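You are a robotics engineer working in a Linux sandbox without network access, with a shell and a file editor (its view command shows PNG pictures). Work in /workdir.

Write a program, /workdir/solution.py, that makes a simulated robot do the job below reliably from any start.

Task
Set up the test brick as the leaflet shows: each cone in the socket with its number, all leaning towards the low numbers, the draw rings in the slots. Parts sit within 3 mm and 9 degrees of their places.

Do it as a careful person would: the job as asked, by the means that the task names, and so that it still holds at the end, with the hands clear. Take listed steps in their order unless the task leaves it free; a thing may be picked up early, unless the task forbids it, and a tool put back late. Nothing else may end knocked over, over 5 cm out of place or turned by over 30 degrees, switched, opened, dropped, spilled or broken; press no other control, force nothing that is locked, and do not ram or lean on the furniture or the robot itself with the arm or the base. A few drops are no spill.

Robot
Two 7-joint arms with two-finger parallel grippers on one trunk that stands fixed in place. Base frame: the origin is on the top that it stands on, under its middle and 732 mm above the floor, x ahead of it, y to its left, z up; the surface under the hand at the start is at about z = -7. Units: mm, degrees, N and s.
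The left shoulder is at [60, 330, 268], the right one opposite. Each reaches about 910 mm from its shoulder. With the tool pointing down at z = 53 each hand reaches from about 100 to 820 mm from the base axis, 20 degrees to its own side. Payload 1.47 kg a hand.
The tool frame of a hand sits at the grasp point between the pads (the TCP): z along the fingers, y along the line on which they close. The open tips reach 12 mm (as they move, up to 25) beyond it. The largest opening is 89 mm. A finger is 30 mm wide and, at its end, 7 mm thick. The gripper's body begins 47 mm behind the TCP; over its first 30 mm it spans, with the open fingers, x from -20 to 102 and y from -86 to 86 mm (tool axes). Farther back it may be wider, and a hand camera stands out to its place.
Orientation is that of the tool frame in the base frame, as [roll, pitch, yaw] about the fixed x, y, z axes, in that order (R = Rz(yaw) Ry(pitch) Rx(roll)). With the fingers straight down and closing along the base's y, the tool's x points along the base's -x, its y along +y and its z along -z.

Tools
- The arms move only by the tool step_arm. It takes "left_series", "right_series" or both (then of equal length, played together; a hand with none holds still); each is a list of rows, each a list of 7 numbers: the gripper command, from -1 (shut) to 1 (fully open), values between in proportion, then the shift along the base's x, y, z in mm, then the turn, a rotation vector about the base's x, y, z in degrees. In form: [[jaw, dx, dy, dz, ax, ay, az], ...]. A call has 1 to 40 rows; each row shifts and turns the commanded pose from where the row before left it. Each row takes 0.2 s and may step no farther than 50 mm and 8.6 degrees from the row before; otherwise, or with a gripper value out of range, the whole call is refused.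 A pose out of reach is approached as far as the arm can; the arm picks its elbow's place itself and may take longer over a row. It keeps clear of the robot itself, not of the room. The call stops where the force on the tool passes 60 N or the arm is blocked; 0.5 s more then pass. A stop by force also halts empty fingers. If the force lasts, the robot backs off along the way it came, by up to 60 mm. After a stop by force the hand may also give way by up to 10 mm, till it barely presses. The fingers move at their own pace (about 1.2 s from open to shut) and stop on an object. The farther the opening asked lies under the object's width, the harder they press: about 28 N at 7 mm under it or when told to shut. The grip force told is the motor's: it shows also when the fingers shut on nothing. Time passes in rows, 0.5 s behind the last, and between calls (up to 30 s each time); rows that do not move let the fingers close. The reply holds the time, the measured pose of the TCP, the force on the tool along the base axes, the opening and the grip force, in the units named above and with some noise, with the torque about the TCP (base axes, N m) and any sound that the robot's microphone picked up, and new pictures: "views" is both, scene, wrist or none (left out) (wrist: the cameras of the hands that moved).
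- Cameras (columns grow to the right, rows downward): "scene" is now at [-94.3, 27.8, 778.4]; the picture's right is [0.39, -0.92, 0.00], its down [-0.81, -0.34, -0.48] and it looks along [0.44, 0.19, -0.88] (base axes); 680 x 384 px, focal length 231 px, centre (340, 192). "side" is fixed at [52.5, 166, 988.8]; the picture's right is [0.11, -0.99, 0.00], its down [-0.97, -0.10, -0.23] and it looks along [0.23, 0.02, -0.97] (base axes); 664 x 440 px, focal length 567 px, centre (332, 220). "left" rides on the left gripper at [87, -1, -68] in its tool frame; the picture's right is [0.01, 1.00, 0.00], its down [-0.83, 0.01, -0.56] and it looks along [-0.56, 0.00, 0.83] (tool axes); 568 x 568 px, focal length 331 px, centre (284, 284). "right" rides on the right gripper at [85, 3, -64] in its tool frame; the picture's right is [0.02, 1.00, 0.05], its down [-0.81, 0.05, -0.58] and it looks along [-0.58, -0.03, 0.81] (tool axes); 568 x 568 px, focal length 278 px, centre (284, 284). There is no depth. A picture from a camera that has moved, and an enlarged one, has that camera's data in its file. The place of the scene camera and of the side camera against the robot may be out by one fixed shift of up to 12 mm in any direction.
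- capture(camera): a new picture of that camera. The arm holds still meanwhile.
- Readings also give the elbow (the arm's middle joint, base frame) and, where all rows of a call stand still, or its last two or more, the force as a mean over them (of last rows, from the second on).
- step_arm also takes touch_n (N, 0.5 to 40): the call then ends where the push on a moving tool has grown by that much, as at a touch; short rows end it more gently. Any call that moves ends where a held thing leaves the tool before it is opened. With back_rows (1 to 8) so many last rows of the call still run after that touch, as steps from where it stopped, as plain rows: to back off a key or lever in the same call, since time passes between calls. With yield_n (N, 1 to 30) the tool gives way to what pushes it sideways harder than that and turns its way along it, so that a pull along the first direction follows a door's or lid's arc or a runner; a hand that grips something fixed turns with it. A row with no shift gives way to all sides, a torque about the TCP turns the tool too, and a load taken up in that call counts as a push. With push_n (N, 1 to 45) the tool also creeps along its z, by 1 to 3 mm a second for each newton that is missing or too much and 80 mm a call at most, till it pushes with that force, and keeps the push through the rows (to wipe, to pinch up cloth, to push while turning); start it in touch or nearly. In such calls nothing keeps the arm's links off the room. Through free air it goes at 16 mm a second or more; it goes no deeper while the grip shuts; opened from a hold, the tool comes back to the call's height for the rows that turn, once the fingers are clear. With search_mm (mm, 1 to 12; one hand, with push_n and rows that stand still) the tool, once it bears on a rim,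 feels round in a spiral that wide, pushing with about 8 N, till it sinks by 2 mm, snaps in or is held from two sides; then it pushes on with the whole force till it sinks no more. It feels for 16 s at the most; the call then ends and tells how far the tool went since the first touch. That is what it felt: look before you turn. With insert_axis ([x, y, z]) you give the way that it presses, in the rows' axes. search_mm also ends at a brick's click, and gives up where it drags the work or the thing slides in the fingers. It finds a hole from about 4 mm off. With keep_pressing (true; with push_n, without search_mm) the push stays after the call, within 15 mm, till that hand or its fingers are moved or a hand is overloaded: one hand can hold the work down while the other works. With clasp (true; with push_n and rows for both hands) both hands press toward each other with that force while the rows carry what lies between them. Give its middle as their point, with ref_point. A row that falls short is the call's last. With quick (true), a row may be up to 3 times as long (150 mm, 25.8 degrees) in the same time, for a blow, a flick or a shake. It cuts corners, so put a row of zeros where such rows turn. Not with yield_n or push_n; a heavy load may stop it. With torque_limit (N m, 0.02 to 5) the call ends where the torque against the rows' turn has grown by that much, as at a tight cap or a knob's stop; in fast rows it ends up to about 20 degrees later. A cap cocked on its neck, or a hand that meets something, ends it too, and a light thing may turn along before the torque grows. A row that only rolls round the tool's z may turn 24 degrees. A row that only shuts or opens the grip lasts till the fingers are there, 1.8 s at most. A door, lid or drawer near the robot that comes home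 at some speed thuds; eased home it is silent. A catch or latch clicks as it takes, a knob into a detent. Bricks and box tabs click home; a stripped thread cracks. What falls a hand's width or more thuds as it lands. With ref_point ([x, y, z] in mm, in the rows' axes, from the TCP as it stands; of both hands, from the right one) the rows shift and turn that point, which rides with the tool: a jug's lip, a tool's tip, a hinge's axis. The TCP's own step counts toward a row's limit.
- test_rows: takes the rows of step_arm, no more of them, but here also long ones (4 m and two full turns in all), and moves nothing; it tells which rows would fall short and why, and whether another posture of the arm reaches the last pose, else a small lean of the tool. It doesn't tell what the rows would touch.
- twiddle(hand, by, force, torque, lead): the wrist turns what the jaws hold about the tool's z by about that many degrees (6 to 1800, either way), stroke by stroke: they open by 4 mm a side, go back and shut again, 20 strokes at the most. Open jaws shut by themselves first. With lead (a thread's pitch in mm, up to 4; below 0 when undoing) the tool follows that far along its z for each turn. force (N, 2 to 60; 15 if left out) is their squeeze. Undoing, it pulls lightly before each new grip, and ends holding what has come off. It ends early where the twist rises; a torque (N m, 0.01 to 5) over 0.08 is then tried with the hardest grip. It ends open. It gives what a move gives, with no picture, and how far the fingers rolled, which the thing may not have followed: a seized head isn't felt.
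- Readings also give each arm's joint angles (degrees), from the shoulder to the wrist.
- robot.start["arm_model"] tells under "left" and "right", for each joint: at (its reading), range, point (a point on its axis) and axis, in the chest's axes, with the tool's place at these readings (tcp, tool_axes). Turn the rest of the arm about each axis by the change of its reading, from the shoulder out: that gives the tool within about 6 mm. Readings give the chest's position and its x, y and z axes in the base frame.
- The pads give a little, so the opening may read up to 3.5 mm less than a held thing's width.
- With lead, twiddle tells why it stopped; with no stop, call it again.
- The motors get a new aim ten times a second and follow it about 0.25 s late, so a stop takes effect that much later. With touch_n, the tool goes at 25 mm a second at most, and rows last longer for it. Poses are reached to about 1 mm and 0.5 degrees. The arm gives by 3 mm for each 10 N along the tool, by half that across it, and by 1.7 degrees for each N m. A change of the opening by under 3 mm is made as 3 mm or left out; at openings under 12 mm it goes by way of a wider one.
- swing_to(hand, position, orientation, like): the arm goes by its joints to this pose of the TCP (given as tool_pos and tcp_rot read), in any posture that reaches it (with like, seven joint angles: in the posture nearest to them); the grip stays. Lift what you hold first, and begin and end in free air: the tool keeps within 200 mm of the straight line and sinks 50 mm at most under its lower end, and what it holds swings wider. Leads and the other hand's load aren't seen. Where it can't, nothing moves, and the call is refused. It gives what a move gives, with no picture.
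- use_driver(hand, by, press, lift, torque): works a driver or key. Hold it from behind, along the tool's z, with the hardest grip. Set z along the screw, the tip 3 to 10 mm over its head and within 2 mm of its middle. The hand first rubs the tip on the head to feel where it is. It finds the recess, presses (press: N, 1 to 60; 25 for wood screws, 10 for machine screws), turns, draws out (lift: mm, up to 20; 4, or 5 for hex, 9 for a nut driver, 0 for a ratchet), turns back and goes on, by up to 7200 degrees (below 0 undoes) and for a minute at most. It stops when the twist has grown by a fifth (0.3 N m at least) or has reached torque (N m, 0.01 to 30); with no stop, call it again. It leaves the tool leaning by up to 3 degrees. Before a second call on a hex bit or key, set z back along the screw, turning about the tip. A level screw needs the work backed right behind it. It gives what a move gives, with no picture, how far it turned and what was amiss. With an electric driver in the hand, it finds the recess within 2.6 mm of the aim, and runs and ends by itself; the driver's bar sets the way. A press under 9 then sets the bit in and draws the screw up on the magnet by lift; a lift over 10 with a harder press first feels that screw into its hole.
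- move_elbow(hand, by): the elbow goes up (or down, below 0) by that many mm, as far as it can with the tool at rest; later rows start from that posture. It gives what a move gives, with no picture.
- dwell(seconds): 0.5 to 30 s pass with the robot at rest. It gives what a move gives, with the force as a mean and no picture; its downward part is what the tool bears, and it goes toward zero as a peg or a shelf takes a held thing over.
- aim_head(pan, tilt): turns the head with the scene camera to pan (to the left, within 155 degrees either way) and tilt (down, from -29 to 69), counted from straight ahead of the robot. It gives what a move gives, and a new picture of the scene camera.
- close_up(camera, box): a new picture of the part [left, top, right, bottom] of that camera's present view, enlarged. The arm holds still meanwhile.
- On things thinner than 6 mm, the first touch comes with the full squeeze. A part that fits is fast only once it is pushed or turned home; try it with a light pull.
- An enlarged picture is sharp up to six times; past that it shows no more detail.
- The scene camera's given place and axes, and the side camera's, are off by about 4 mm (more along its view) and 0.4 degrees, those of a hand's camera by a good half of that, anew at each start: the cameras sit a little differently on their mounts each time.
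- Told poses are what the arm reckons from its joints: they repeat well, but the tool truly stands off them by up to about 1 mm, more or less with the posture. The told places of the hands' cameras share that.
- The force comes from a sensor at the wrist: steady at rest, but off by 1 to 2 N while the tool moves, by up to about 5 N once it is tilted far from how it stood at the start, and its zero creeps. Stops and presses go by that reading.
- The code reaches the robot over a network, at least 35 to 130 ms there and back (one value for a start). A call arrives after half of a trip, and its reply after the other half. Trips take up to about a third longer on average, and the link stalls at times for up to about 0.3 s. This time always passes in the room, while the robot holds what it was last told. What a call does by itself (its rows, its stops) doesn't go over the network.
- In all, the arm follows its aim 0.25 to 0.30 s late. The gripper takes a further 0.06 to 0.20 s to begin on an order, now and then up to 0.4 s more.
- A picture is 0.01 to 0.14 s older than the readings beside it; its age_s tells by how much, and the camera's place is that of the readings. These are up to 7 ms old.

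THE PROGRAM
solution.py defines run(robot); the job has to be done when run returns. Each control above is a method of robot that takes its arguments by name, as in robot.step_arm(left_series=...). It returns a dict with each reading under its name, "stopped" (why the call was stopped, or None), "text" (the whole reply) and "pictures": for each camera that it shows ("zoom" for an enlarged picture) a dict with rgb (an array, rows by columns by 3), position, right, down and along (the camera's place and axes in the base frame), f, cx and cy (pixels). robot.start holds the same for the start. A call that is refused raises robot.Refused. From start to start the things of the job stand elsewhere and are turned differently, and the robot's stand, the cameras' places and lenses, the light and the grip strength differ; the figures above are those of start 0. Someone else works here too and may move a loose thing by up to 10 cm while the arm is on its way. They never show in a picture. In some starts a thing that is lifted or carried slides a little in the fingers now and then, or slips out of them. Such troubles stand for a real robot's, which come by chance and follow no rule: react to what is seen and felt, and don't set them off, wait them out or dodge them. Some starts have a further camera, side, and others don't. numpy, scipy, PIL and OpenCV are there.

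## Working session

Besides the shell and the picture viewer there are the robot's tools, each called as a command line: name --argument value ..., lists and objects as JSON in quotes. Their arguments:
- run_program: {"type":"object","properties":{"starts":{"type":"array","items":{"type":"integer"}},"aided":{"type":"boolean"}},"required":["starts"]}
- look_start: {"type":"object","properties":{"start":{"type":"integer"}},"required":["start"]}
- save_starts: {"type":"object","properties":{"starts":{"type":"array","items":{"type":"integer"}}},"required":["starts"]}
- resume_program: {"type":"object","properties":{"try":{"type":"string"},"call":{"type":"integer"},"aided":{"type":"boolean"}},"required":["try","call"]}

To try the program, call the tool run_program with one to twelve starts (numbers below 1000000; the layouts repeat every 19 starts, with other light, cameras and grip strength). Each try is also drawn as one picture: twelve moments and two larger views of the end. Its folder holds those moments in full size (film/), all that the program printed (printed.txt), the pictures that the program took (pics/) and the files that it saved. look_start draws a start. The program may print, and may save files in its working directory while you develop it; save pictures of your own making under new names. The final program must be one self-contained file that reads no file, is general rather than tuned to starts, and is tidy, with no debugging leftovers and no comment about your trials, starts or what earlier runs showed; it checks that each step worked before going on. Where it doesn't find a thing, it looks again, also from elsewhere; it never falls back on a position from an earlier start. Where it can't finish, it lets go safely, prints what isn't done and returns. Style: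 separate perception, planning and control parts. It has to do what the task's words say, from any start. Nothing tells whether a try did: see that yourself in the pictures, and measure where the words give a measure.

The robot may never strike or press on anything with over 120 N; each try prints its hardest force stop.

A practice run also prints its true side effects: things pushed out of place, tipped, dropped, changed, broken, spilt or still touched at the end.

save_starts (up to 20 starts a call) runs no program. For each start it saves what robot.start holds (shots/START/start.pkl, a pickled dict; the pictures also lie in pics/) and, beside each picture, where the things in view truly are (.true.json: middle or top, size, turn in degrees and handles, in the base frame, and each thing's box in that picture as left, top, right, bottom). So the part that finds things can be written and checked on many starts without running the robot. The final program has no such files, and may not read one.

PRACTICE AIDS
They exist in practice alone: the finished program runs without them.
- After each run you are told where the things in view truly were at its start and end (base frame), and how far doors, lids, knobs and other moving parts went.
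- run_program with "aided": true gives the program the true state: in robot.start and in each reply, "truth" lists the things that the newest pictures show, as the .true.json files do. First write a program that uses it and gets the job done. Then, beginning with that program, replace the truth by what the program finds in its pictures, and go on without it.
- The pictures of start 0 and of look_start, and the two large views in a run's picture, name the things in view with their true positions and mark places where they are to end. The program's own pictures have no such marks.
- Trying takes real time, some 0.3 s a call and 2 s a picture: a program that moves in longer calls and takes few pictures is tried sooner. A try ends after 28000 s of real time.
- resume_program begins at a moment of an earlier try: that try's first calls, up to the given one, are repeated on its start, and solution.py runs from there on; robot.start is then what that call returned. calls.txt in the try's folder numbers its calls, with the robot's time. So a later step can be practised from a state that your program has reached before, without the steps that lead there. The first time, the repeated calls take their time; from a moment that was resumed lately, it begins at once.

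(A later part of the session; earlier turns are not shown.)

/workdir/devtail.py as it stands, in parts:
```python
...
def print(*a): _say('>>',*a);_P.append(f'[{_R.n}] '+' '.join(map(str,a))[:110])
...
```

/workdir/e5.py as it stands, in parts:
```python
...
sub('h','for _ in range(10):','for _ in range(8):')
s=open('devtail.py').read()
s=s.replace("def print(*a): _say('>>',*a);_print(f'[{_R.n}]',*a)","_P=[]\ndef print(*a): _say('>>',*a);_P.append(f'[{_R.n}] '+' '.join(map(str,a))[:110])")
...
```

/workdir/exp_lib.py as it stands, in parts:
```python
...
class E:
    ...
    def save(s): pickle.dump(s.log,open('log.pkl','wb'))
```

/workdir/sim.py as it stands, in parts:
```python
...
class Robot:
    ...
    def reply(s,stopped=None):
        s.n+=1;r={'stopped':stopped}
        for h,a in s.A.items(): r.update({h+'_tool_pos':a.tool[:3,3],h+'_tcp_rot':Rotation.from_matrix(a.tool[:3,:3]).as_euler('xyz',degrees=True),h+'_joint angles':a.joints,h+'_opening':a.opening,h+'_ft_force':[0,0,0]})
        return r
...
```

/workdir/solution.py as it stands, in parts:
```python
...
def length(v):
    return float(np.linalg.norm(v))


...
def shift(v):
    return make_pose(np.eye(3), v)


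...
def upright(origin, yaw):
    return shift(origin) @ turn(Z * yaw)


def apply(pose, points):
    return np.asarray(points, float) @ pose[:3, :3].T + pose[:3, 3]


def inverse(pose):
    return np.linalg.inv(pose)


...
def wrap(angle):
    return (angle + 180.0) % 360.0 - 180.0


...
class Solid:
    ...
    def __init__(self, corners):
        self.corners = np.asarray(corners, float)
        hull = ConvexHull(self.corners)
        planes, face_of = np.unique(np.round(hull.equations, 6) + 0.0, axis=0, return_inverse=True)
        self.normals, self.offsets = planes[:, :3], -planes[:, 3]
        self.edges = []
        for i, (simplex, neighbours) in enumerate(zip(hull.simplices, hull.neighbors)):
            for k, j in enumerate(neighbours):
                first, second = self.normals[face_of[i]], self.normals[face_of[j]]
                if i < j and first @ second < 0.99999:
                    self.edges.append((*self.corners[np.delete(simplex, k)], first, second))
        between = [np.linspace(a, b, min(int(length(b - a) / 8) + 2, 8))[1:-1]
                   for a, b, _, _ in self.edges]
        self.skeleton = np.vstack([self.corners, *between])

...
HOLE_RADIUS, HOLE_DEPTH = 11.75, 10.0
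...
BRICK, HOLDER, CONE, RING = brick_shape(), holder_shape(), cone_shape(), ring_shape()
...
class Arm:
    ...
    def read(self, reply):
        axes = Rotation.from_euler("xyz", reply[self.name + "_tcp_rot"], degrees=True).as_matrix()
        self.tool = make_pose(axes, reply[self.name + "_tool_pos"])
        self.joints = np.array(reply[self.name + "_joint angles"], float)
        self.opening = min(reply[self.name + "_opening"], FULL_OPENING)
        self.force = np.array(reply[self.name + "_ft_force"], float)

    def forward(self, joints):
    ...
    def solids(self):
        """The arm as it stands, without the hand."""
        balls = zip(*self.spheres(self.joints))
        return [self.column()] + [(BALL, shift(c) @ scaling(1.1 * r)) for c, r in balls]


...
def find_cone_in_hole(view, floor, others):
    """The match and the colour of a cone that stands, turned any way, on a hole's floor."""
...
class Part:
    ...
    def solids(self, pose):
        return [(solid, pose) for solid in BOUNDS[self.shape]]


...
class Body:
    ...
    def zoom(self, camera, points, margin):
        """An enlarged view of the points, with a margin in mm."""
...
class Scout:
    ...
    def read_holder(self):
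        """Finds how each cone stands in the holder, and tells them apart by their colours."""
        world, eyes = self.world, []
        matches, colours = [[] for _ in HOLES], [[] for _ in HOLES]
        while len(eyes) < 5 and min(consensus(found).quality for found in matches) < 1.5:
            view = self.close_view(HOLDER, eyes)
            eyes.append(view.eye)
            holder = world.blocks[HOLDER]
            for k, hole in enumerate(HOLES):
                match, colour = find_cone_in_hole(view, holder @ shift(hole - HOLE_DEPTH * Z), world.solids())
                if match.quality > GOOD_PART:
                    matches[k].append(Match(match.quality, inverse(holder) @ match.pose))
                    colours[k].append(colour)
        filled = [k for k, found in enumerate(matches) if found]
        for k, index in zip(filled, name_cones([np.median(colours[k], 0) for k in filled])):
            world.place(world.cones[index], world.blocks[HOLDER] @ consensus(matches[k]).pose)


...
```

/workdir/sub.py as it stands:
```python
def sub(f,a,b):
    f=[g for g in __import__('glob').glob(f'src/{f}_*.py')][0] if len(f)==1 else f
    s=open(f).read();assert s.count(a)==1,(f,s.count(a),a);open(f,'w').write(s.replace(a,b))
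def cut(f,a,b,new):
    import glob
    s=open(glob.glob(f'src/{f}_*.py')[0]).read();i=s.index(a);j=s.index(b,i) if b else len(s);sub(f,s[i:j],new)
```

```bash
cd /workdir && cp solution.py fallback_033.py && python3 - <<'E' && sh build.sh && cp lib.py solution.py && python3 -c "import solution;print('imports fine')" && diff fallback_033.py solution.py; md5sum solution.py; ls runs/033_start1011; ls runs/033_start1011/film | head -30; ls runs/033_start1011/pics | tail -4
from sub import *
sub('b','''        self.force = np.array(reply[self.name + "_ft_force"], float)\n''','')
sub('h','''                match, colour = find_cone_in_hole(view, holder @ shift(hole - HOLE_DEPTH * Z), world.solids())
''','''                floor = holder @ shift(hole - HOLE_DEPTH * Z)
                match, colour = find_cone_in_hole(view, floor, world.solids())
''')
sub('a','''        between = [np.linspace(a, b, min(int(length(b - a) / 8) + 2, 8))[1:-1]
                   for a, b, _, _ in self.edges]
        self.skeleton = np.vstack([self.corners, *between])''','''        on_edges = [np.linspace(a, b, min(int(length(b - a) / 8) + 2, 8))[1:-1]
                    for a, b, _, _ in self.edges]
        self.skeleton = np.vstack([self.corners, *on_edges])''')
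s=open('devtail.py').read().replace('a.force',"_R.log[-1][2].get(a.name+'_ft_force')");open('devtail.py','w').write(s)
E
```

```text
imports fine
132,134c132,134
<         between = [np.linspace(a, b, min(int(length(b - a) / 8) + 2, 8))[1:-1]
<                    for a, b, _, _ in self.edges]
<         self.skeleton = np.vstack([self.corners, *between])
---
>         on_edges = [np.linspace(a, b, min(int(length(b - a) / 8) + 2, 8))[1:-1]
>                     for a, b, _, _ in self.edges]
>         self.skeleton = np.vstack([self.corners, *on_edges])
395d394
<         self.force = np.array(reply[self.name + "_ft_force"], float)
1974c1973,1974
<                 match, colour = find_cone_in_hole(view, holder @ shift(hole - HOLE_DEPTH * Z), world.solids())
---
>                 floor = holder @ shift(hole - HOLE_DEPTH * Z)
>                 match, colour = find_cone_in_hole(view, floor, world.solids())
c5f4bb4afb491e64def84ce07e44280f  solution.py
calls.txt
film
film.png
pics
printed.txt
solution.py
00_0s.png
01_21s.png
02_42s.png
03_67s.png
04_90s.png
05_108s.png
06_135s.png
07_162s.png
08_206s.png
09_262s.png
10_308s.png
11_369s.png
331_right.json
331_right.png
332_zoom.json
332_zoom.png
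```

run_program --starts '[1021,1022,1023,1024,1025,1026,1027,1028,1029,1030]'

```text
start 1021: the program ran to its end; ended at 361 s after 283 calls; force stops 0; side effects: none; picture: runs/034_start1021/film.png
truly, at the start (base frame, mm): firing cone middle [385.0, 356.0, 36.0], turned -81.0 degrees; firing cone middle [362.0, 411.0, 36.0], turned -65.0 degrees; firing cone middle [413.0, 477.0, 36.0], turned 174.0 degrees; firing cone middle [430.0, 413.0, 36.0], turned -149.0 degrees; firing cone middle [474.0, 467.0, 36.0], turned 85.0 degrees; draw ring middle [52.0, 142.0, 19.0], turned 69.0 degrees; draw ring middle [87.0, -100.0, 19.0], turned 11.0 degrees; draw ring middle [174.0, 239.0, 19.0], turned -31.0 degrees; leaflet middle [458.0, -67.0, 119.0], turned -127.0 degrees; test brick middle [275.0, 116.0, 7.0], turned -162.0 degrees; cone holder middle [409.0, 427.0, 1.0], turned -129.0 degrees
truly, at the end (base frame, mm): firing cone middle [363.0, 118.0, 49.0], turned -162.0 degrees; firing cone middle [324.0, 105.0, 49.0], turned -162.0 degrees; firing cone middle [285.0, 92.0, 49.0], turned -162.0 degrees; firing cone middle [247.0, 80.0, 49.0], turned -162.0 degrees; firing cone middle [208.0, 67.0, 49.0], turned -162.0 degrees; draw ring middle [331.0, 167.0, 40.0], turned 18.0 degrees; draw ring middle [202.0, 125.0, 40.0], turned 18.0 degrees; draw ring middle [266.0, 146.0, 40.0], turned 18.0 degrees
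All cones and rings sit in the brick.

start 1022: the program ran to its end; ended at 332 s after 276 calls; force stops 0; side effects: none; picture: runs/034_start1022/film.png
truly, at the start (base frame, mm): firing cone middle [118.0, -5.0, 37.0], turned -99.0 degrees; firing cone middle [203.0, -92.0, 37.0], turned -110.0 degrees; firing cone middle [181.0, -30.0, 37.0], turned -138.0 degrees; firing cone middle [123.0, -62.0, 37.0], turned 85.0 degrees; firing cone middle [246.0, -54.0, 37.0], turned -134.0 degrees; draw ring middle [307.0, -306.0, 20.0], turned 77.0 degrees; draw ring middle [466.0, -85.0, 20.0], turned -38.0 degrees; draw ring middle [688.0, -264.0, 20.0], turned -176.0 degrees; leaflet middle [637.0, 12.0, 116.0], turned -23.0 degrees; test brick middle [414.0, -185.0, 8.0], turned -36.0 degrees; cone holder middle [175.0, -52.0, 1.0], turned -21.0 degrees
truly, at the end (base frame, mm): firing cone middle [362.0, -114.0, 50.0], turned -36.0 degrees; firing cone middle [394.0, -139.0, 50.0], turned -36.0 degrees; firing cone middle [428.0, -162.0, 50.0], turned -36.0 degrees; firing cone middle [460.0, -187.0, 50.0], turned -36.0 degrees; firing cone middle [494.0, -211.0, 50.0], turned -36.0 degrees; draw ring middle [451.0, -251.0, 41.0], turned 144.0 degrees; draw ring middle [395.0, -211.0, 41.0], turned -36.0 degrees; draw ring middle [340.0, -170.0, 41.0], turned 144.0 degrees
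All cones and rings sit in the brick.

start 1023: the program ran to its end; ended at 342 s after 267 calls; force stops 0; side effects: none; picture: runs/034_start1023/film.png
truly, at the start (base frame, mm): firing cone middle [575.0, 190.0, 37.0], turned -33.0 degrees; firing cone middle [517.0, 143.0, 37.0], turned 28.0 degrees; firing cone middle [629.0, 229.0, 37.0], turned 152.0 degrees; firing cone middle [508.0, 201.0, 37.0], turned -55.0 degrees; firing cone middle [573.0, 253.0, 37.0], turned -170.0 degrees; draw ring middle [107.0, 101.0, 20.0], turned -141.0 degrees; draw ring middle [282.0, -49.0, 20.0], turned 47.0 degrees; draw ring middle [155.0, -5.0, 20.0], turned -3.0 degrees; leaflet middle [502.0, -105.0, 120.0], turned -133.0 degrees; test brick middle [274.0, 135.0, 9.0], turned -133.0 degrees; cone holder middle [558.0, 207.0, 2.0], turned -141.0 degrees
truly, at the end (base frame, mm): firing cone middle [351.0, 176.0, 50.0], turned -133.0 degrees; firing cone middle [323.0, 146.0, 50.0], turned -133.0 degrees; firing cone middle [295.0, 117.0, 50.0], turned -133.0 degrees; firing cone middle [268.0, 87.0, 50.0], turned -133.0 degrees; firing cone middle [241.0, 58.0, 50.0], turned -133.0 degrees; draw ring middle [298.0, 203.0, 41.0], turned -133.0 degrees; draw ring middle [207.0, 105.0, 41.0], turned 47.0 degrees; draw ring middle [253.0, 154.0, 41.0], turned 47.0 degrees; leaflet middle [502.0, -105.0, 120.0], turned -133.0 degrees
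All cones and rings sit in the brick.

start 1024: the program ran to its end; ended at 356 s after 286 calls; force stops 0; side effects: none; picture: runs/034_start1024/film.png
truly, at the start (base frame, mm): firing cone middle [72.0, -105.0, 45.0], turned -12.0 degrees; firing cone middle [116.0, -143.0, 45.0], turned 82.0 degrees; firing cone middle [203.0, -48.0, 45.0], turned 80.0 degrees; firing cone middle [136.0, -76.0, 45.0], turned -5.0 degrees; firing cone middle [194.0, -109.0, 45.0], turned -113.0 degrees; draw ring middle [589.0, -305.0, 28.0], turned 55.0 degrees; draw ring middle [536.0, -225.0, 28.0], turned 159.0 degrees; draw ring middle [611.0, -164.0, 28.0], turned -149.0 degrees; leaflet middle [575.0, 148.0, 131.0], turned -30.0 degrees; test brick middle [429.0, -46.0, 16.0], turned -15.0 degrees; cone holder middle [147.0, -100.0, 9.0], turned 22.0 degrees
truly, at the end (base frame, mm): firing cone middle [352.0, 2.0, 59.0], turned -16.0 degrees; firing cone middle [394.0, -10.0, 59.0], turned -16.0 degrees; firing cone middle [434.0, -20.0, 59.0], turned -15.0 degrees; firing cone middle [474.0, -31.0, 59.0], turned -15.0 degrees; firing cone middle [515.0, -43.0, 59.0], turned -16.0 degrees; draw ring middle [488.0, -96.0, 50.0], turned -15.0 degrees; draw ring middle [353.0, -59.0, 50.0], turned 165.0 degrees; draw ring middle [420.0, -78.0, 50.0], turned 165.0 degrees
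All cones and rings sit in the brick.

start 1025: the program ran to its end; ended at 393 s after 300 calls; force stops 0; side effects: none; picture: runs/034_start1025/film.png
truly, at the start (base frame, mm): firing cone middle [322.0, 403.0, 41.0], turned -96.0 degrees; firing cone middle [345.0, 344.0, 41.0], turned 16.0 degrees; firing cone middle [446.0, 452.0, 41.0], turned 144.0 degrees; firing cone middle [388.0, 467.0, 41.0], turned 33.0 degrees; firing cone middle [392.0, 401.0, 41.0], turned -15.0 degrees; draw ring middle [86.0, -175.0, 22.0], turned 82.0 degrees; draw ring middle [179.0, -14.0, 22.0], turned 158.0 degrees; draw ring middle [129.0, 186.0, 22.0], turned -114.0 degrees; leaflet middle [541.0, -12.0, 135.0], turned -134.0 degrees; cone holder middle [373.0, 417.0, 3.0], turned -134.0 degrees; test brick middle [333.0, 155.0, 10.0], turned -137.0 degrees
truly, at the end (base frame, mm): firing cone middle [421.0, 193.0, 55.0], turned -137.0 degrees; firing cone middle [390.0, 164.0, 55.0], turned -137.0 degrees; firing cone middle [358.0, 134.0, 55.0], turned -137.0 degrees; firing cone middle [326.0, 105.0, 55.0], turned -137.0 degrees; firing cone middle [294.0, 76.0, 55.0], turned -137.0 degrees; draw ring middle [262.0, 129.0, 45.0], turned 43.0 degrees; draw ring middle [368.0, 227.0, 45.0], turned -137.0 degrees; draw ring middle [315.0, 177.0, 45.0], turned 43.0 degrees; leaflet middle [541.0, -12.0, 135.0], turned -134.0 degrees
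All cones and rings sit in the brick.

start 1026: the program ran to its end; ended at 337 s after 279 calls; force stops 0; side effects: none; picture: runs/034_start1026/film.png
truly, at the start (base frame, mm): firing cone middle [342.0, 445.0, 38.0], turned 35.0 degrees; firing cone middle [401.0, 444.0, 38.0], turned 9.0 degrees; firing cone middle [322.0, 315.0, 38.0], turned 41.0 degrees; firing cone middle [294.0, 371.0, 38.0], turned -14.0 degrees; firing cone middle [359.0, 380.0, 38.0], turned -120.0 degrees; draw ring middle [411.0, 247.0, 21.0], turned -5.0 degrees; draw ring middle [192.0, -4.0, 21.0], turned 97.0 degrees; draw ring middle [353.0, 32.0, 21.0], turned -73.0 degrees; leaflet middle [564.0, 125.0, 122.0], turned -92.0 degrees; cone holder middle [338.0, 395.0, 2.0], turned -123.0 degrees; test brick middle [256.0, 150.0, 9.0], turned -100.0 degrees
truly, at the end (base frame, mm): firing cone middle [297.0, 229.0, 52.0], turned -100.0 degrees; firing cone middle [289.0, 188.0, 52.0], turned -100.0 degrees; firing cone middle [281.0, 147.0, 52.0], turned -100.0 degrees; firing cone middle [275.0, 107.0, 52.0], turned -100.0 degrees; firing cone middle [267.0, 65.0, 52.0], turned -100.0 degrees; draw ring middle [212.0, 87.0, 42.0], turned -100.0 degrees; draw ring middle [224.0, 156.0, 42.0], turned 80.0 degrees; draw ring middle [236.0, 224.0, 42.0], turned -100.0 degrees; brush jar middle [465.0, -392.0, 59.0], turned 134.0 degrees; leaflet middle [564.0, 125.0, 122.0], turned -92.0 degrees
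All cones and rings sit in the brick.

start 1027: the program ran to its end; ended at 331 s after 273 calls; force stops 0; side effects: none; picture: runs/034_start1027/film.png
truly, at the start (base frame, mm): firing cone middle [233.0, -84.0, 42.0], turned -94.0 degrees; firing cone middle [215.0, -18.0, 42.0], turned -135.0 degrees; firing cone middle [198.0, -138.0, 42.0], turned -66.0 degrees; firing cone middle [251.0, -149.0, 42.0], turned -141.0 degrees; firing cone middle [176.0, -55.0, 42.0], turned -166.0 degrees; draw ring middle [318.0, -262.0, 25.0], turned 178.0 degrees; draw ring middle [602.0, -474.0, 25.0], turned 73.0 degrees; draw ring middle [444.0, -347.0, 25.0], turned 44.0 degrees; leaflet middle [635.0, -24.0, 136.0], turned -41.0 degrees; test brick middle [470.0, -156.0, 14.0], turned -47.0 degrees; cone holder middle [211.0, -90.0, 7.0], turned -74.0 degrees
truly, at the end (base frame, mm): firing cone middle [432.0, -80.0, 55.0], turned -47.0 degrees; firing cone middle [460.0, -109.0, 55.0], turned -47.0 degrees; firing cone middle [487.0, -138.0, 55.0], turned -47.0 degrees; firing cone middle [514.0, -168.0, 55.0], turned -47.0 degrees; firing cone middle [541.0, -197.0, 55.0], turned -47.0 degrees; draw ring middle [492.0, -227.0, 46.0], turned 132.0 degrees; draw ring middle [402.0, -128.0, 46.0], turned 133.0 degrees; draw ring middle [447.0, -178.0, 46.0], turned 133.0 degrees
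All cones and rings sit in the brick.

start 1028: the program ran to its end; ended at 356 s after 268 calls; force stops 0; side effects: none; picture: runs/034_start1028/film.png
truly, at the start (base frame, mm): firing cone middle [547.0, 252.0, 44.0], turned 53.0 degrees; firing cone middle [674.0, 319.0, 44.0], turned -97.0 degrees; firing cone middle [623.0, 354.0, 44.0], turned 173.0 degrees; firing cone middle [545.0, 311.0, 44.0], turned -38.0 degrees; firing cone middle [607.0, 292.0, 44.0], turned 48.0 degrees; draw ring middle [83.0, 150.0, 27.0], turned -90.0 degrees; draw ring middle [203.0, 28.0, 27.0], turned 73.0 degrees; draw ring middle [459.0, 85.0, 27.0], turned -91.0 degrees; leaflet middle [555.0, -22.0, 128.0], turned -142.0 degrees; cone holder middle [596.0, 310.0, 7.0], turned -152.0 degrees; test brick middle [347.0, 128.0, 15.0], turned -90.0 degrees
truly, at the end (base frame, mm): firing cone middle [373.0, 214.0, 58.0], turned -90.0 degrees; firing cone middle [374.0, 172.0, 58.0], turned -90.0 degrees; firing cone middle [373.0, 130.0, 58.0], turned -90.0 degrees; firing cone middle [373.0, 88.0, 58.0], turned -90.0 degrees; firing cone middle [373.0, 45.0, 58.0], turned -90.0 degrees; draw ring middle [314.0, 58.0, 49.0], turned -90.0 degrees; draw ring middle [314.0, 198.0, 49.0], turned 90.0 degrees; draw ring middle [314.0, 128.0, 49.0], turned -90.0 degrees
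All cones and rings sit in the brick.

start 1029: the program ran to its end; ended at 344 s after 275 calls; force stops 0; side effects: none; picture: runs/034_start1029/film.png
truly, at the start (base frame, mm): firing cone middle [618.0, 243.0, 37.0], turned 159.0 degrees; firing cone middle [649.0, 368.0, 37.0], turned 0.0 degrees; firing cone middle [707.0, 356.0, 37.0], turned -176.0 degrees; firing cone middle [595.0, 300.0, 37.0], turned -12.0 degrees; firing cone middle [664.0, 302.0, 37.0], turned -89.0 degrees; draw ring middle [360.0, -16.0, 20.0], turned 140.0 degrees; draw ring middle [154.0, 74.0, 20.0], turned 115.0 degrees; draw ring middle [187.0, 287.0, 20.0], turned 108.0 degrees; leaflet middle [657.0, 70.0, 116.0], turned -131.0 degrees; test brick middle [367.0, 162.0, 8.0], turned -123.0 degrees; cone holder middle [643.0, 317.0, 1.0], turned -127.0 degrees
truly, at the end (base frame, mm): firing cone middle [437.0, 220.0, 51.0], turned -124.0 degrees; firing cone middle [413.0, 184.0, 51.0], turned -124.0 degrees; firing cone middle [390.0, 150.0, 51.0], turned -124.0 degrees; firing cone middle [367.0, 114.0, 51.0], turned -124.0 degrees; firing cone middle [343.0, 80.0, 51.0], turned -124.0 degrees; draw ring middle [340.0, 181.0, 42.0], turned -123.0 degrees; draw ring middle [379.0, 239.0, 42.0], turned -123.0 degrees; draw ring middle [301.0, 122.0, 42.0], turned 57.0 degrees; brush jar middle [191.0, -470.0, 60.0], turned 136.0 degrees
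All cones and rings sit in the brick.

start 1030: the program ran to its end; ended at 378 s after 293 calls; force stops 0; side effects: none; picture: runs/034_start1030/film.png
truly, at the start (base frame, mm): firing cone middle [111.0, -94.0, 43.0], turned -123.0 degrees; firing cone middle [225.0, -42.0, 43.0], turned -44.0 degrees; firing cone middle [199.0, -91.0, 43.0], turned -21.0 degrees; firing cone middle [87.0, -44.0, 43.0], turned -142.0 degrees; firing cone middle [155.0, -43.0, 43.0], turned -36.0 degrees; draw ring middle [597.0, -500.0, 26.0], turned 153.0 degrees; draw ring middle [242.0, -289.0, 26.0], turned -66.0 degrees; draw ring middle [541.0, -318.0, 26.0], turned -74.0 degrees; leaflet middle [566.0, -12.0, 142.0], turned -40.0 degrees; test brick middle [379.0, -228.0, 15.0], turned -40.0 degrees; cone holder middle [157.0, -67.0, 8.0], turned 1.0 degrees
truly, at the end (base frame, mm): firing cone middle [333.0, -154.0, 56.0], turned -40.0 degrees; firing cone middle [363.0, -180.0, 56.0], turned -40.0 degrees; firing cone middle [394.0, -206.0, 56.0], turned -40.0 degrees; firing cone middle [425.0, -232.0, 56.0], turned -41.0 degrees; firing cone middle [456.0, -259.0, 56.0], turned -40.0 degrees; draw ring middle [359.0, -251.0, 47.0], turned 140.0 degrees; draw ring middle [307.0, -207.0, 47.0], turned -41.0 degrees; draw ring middle [410.0, -294.0, 47.0], turned -40.0 degrees
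All cones and rings sit in the brick.
```

```bash
cd /workdir && cat > chk34.py <<'E'
import numpy as np,glob,cv2,lib
from PIL import Image
D={1021:((275,116,7,-162),[(363,118,49,-162),(324,105,49,-162),(285,92,49,-162),(247,80,49,-162),(208,67,49,-162),(331,167,40,18),(202,125,40,18),(266,146,40,18)]),
1022:((414,-185,8,-36),[(362,-114,50,-36),(394,-139,50,-36),(428,-162,50,-36),(460,-187,50,-36),(494,-211,50,-36),(451,-251,41,144),(395,-211,41,-36),(340,-170,41,144)]),
1023:((274,135,9,-133),[(351,176,50,-133),(323,146,50,-133),(295,117,50,-133),(268,87,50,-133),(241,58,50,-133),(298,203,41,-133),(207,105,41,47),(253,154,41,47)]),
1024:((429,-46,16,-15),[(352,2,59,-16),(394,-10,59,-16),(434,-20,59,-15),(474,-31,59,-15),(515,-43,59,-16),(488,-96,50,-15),(353,-59,50,165),(420,-78,50,165)]),
1025:((333,155,10,-137),[(421,193,55,-137),(390,164,55,-137),(358,134,55,-137),(326,105,55,-137),(294,76,55,-137),(262,129,45,43),(368,227,45,-137),(315,177,45,43)]),
1026:((256,150,9,-100),[(297,229,52,-100),(289,188,52,-100),(281,147,52,-100),(275,107,52,-100),(267,65,52,-100),(212,87,42,-100),(224,156,42,80),(236,224,42,-100)]),
1027:((470,-156,14,-47),[(432,-80,55,-47),(460,-109,55,-47),(487,-138,55,-47),(514,-168,55,-47),(541,-197,55,-47),(492,-227,46,132),(402,-128,46,133),(447,-178,46,133)]),
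1028:((347,128,15,-90),[(373,214,58,-90),(374,172,58,-90),(373,130,58,-90),(373,88,58,-90),(373,45,58,-90),(314,58,49,-90),(314,198,49,90),(314,128,49,-90)]),
1029:((367,162,8,-123),[(437,220,51,-124),(413,184,51,-124),(390,150,51,-124),(367,114,51,-124),(343,80,51,-124),(340,181,42,-123),(379,239,42,-123),(301,122,42,57)]),
1030:((379,-228,15,-40),[(333,-154,56,-40),(363,-180,56,-40),(394,-206,56,-40),(425,-232,56,-41),(456,-259,56,-40),(359,-251,47,140),(307,-207,47,-41),(410,-294,47,-40)])}
M=np.array([s-10*lib.Z+lib.CONE.middle for s in lib.SOCKETS]+[s-10*lib.Z+lib.RING.middle for s in lib.SLOTS])-lib.BRICK.middle
ims=[]
for k,(b,P) in D.items():
    P=np.array(P,float);L=lib.apply(lib.inverse(lib.upright(b[:3],b[3])),P[:,:3]);o=[0,1,2,3,4,*(5+np.argsort(L[5:,0]))];L,P=L[o],P[o]
    m,l=M[:,0]+1j*M[:,1],L[:,0]+1j*L[:,1];(a,t),*_=np.linalg.lstsq(np.c_[m,np.ones(8)],l,rcond=None)
    dz=L[:,2]-abs(a)*M[:,2];e=np.hypot(abs(a*m+t-l),dz);raw=np.hypot(abs(abs(a)*m-l),dz);y=lib.wrap(P[:,3]-b[3]);y[5:]=lib.wrap(2*y[5:])/2
    print(k,f'worst vs pattern {e.max():.1f} mm; vs brick start pose {raw.max():.1f} mm; common shift {abs(t):.1f}; worst turn {abs(y).max():.0f} deg')
    im=np.array(Image.open(sorted(glob.glob(f'runs/034_start{k}/pics/*zoom.png'))[-1]).convert('RGB').resize((380,380)));cv2.putText(im,str(k),(5,20),0,.7,(255,255,255),2);ims.append(im)
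Image.fromarray(np.vstack([np.hstack(ims[:5]),np.hstack(ims[5:])])).save('v/final34.png')
E
python3 chk34.py; md5sum solution.py runs/034_start1021/solution.py; cat runs/034_start10*/printed.txt | sort | uniq -c; grep -il -e thud -e 'left the tool' runs/034_start10*/calls.txt
```

```text
1021 worst vs pattern 0.7 mm; vs brick start pose 1.6 mm; common shift 1.1; worst turn 0 deg
1022 worst vs pattern 0.9 mm; vs brick start pose 1.6 mm; common shift 0.8; worst turn 0 deg
1023 worst vs pattern 0.8 mm; vs brick start pose 3.7 mm; common shift 3.4; worst turn 0 deg
1024 worst vs pattern 1.0 mm; vs brick start pose 1.0 mm; common shift 0.2; worst turn 1 deg
1025 worst vs pattern 0.8 mm; vs brick start pose 6.2 mm; common shift 5.7; worst turn 0 deg
1026 worst vs pattern 1.0 mm; vs brick start pose 1.1 mm; common shift 0.3; worst turn 0 deg
1027 worst vs pattern 0.8 mm; vs brick start pose 0.9 mm; common shift 0.4; worst turn 1 deg
1028 worst vs pattern 0.8 mm; vs brick start pose 1.1 mm; common shift 0.3; worst turn 0 deg
1029 worst vs pattern 0.8 mm; vs brick start pose 1.7 mm; common shift 0.6; worst turn 1 deg
1030 worst vs pattern 0.8 mm; vs brick start pose 2.3 mm; common shift 1.7; worst turn 1 deg
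c5f4bb4afb491e64def84ce07e44280f  solution.py
c5f4bb4afb491e64def84ce07e44280f  runs/034_start1021/solution.py
     10 All cones and rings sit in the brick.
```

View /workdir/v/final34.png

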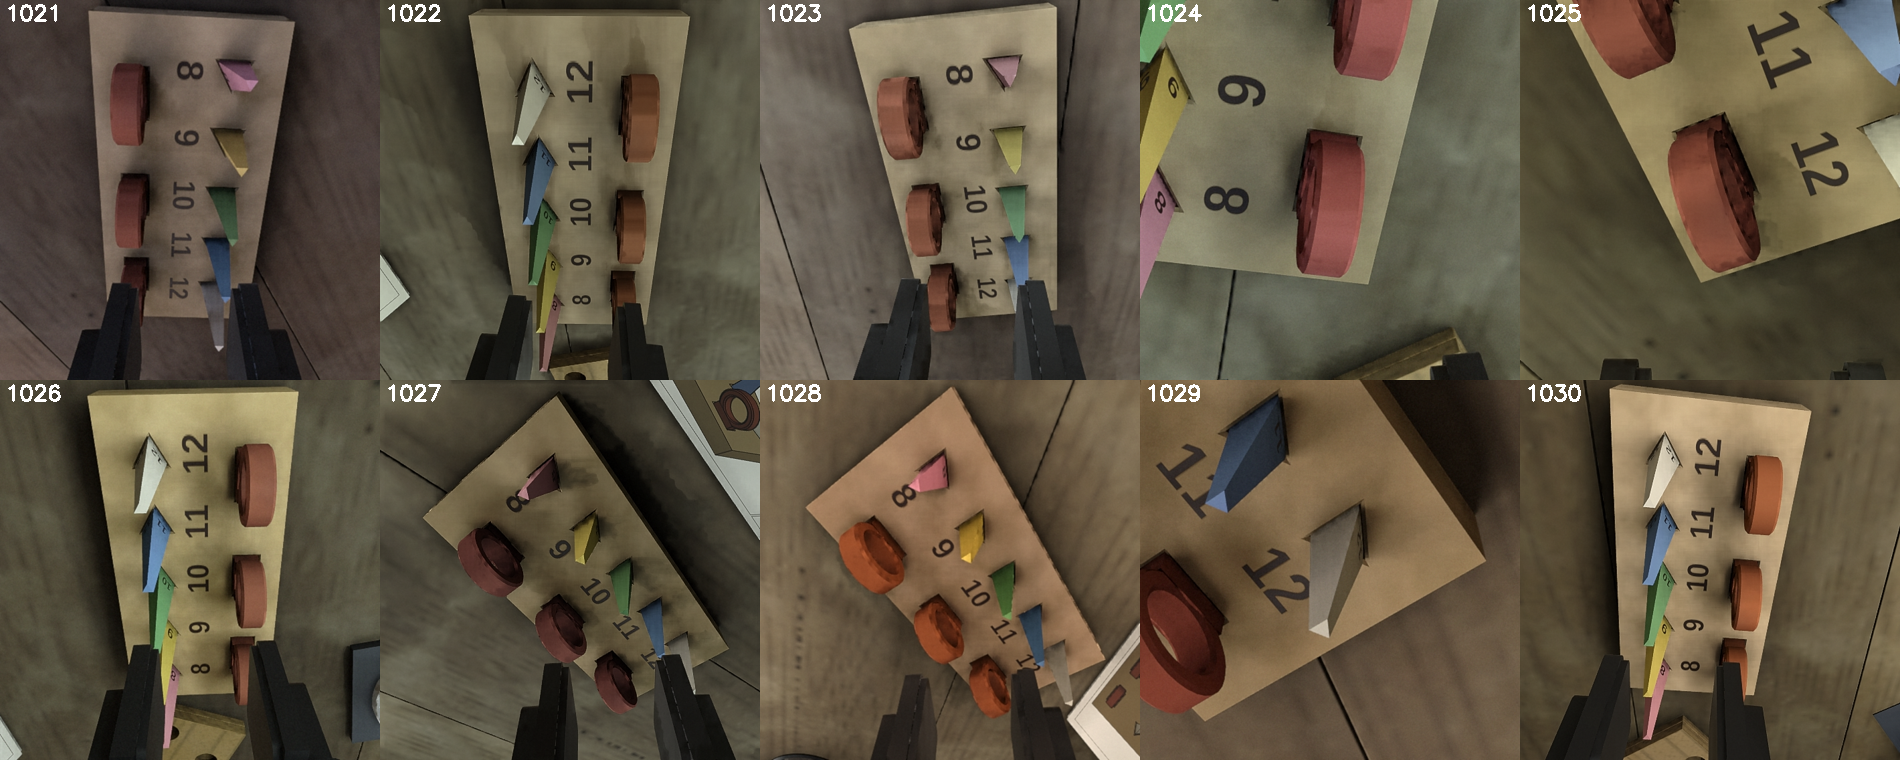

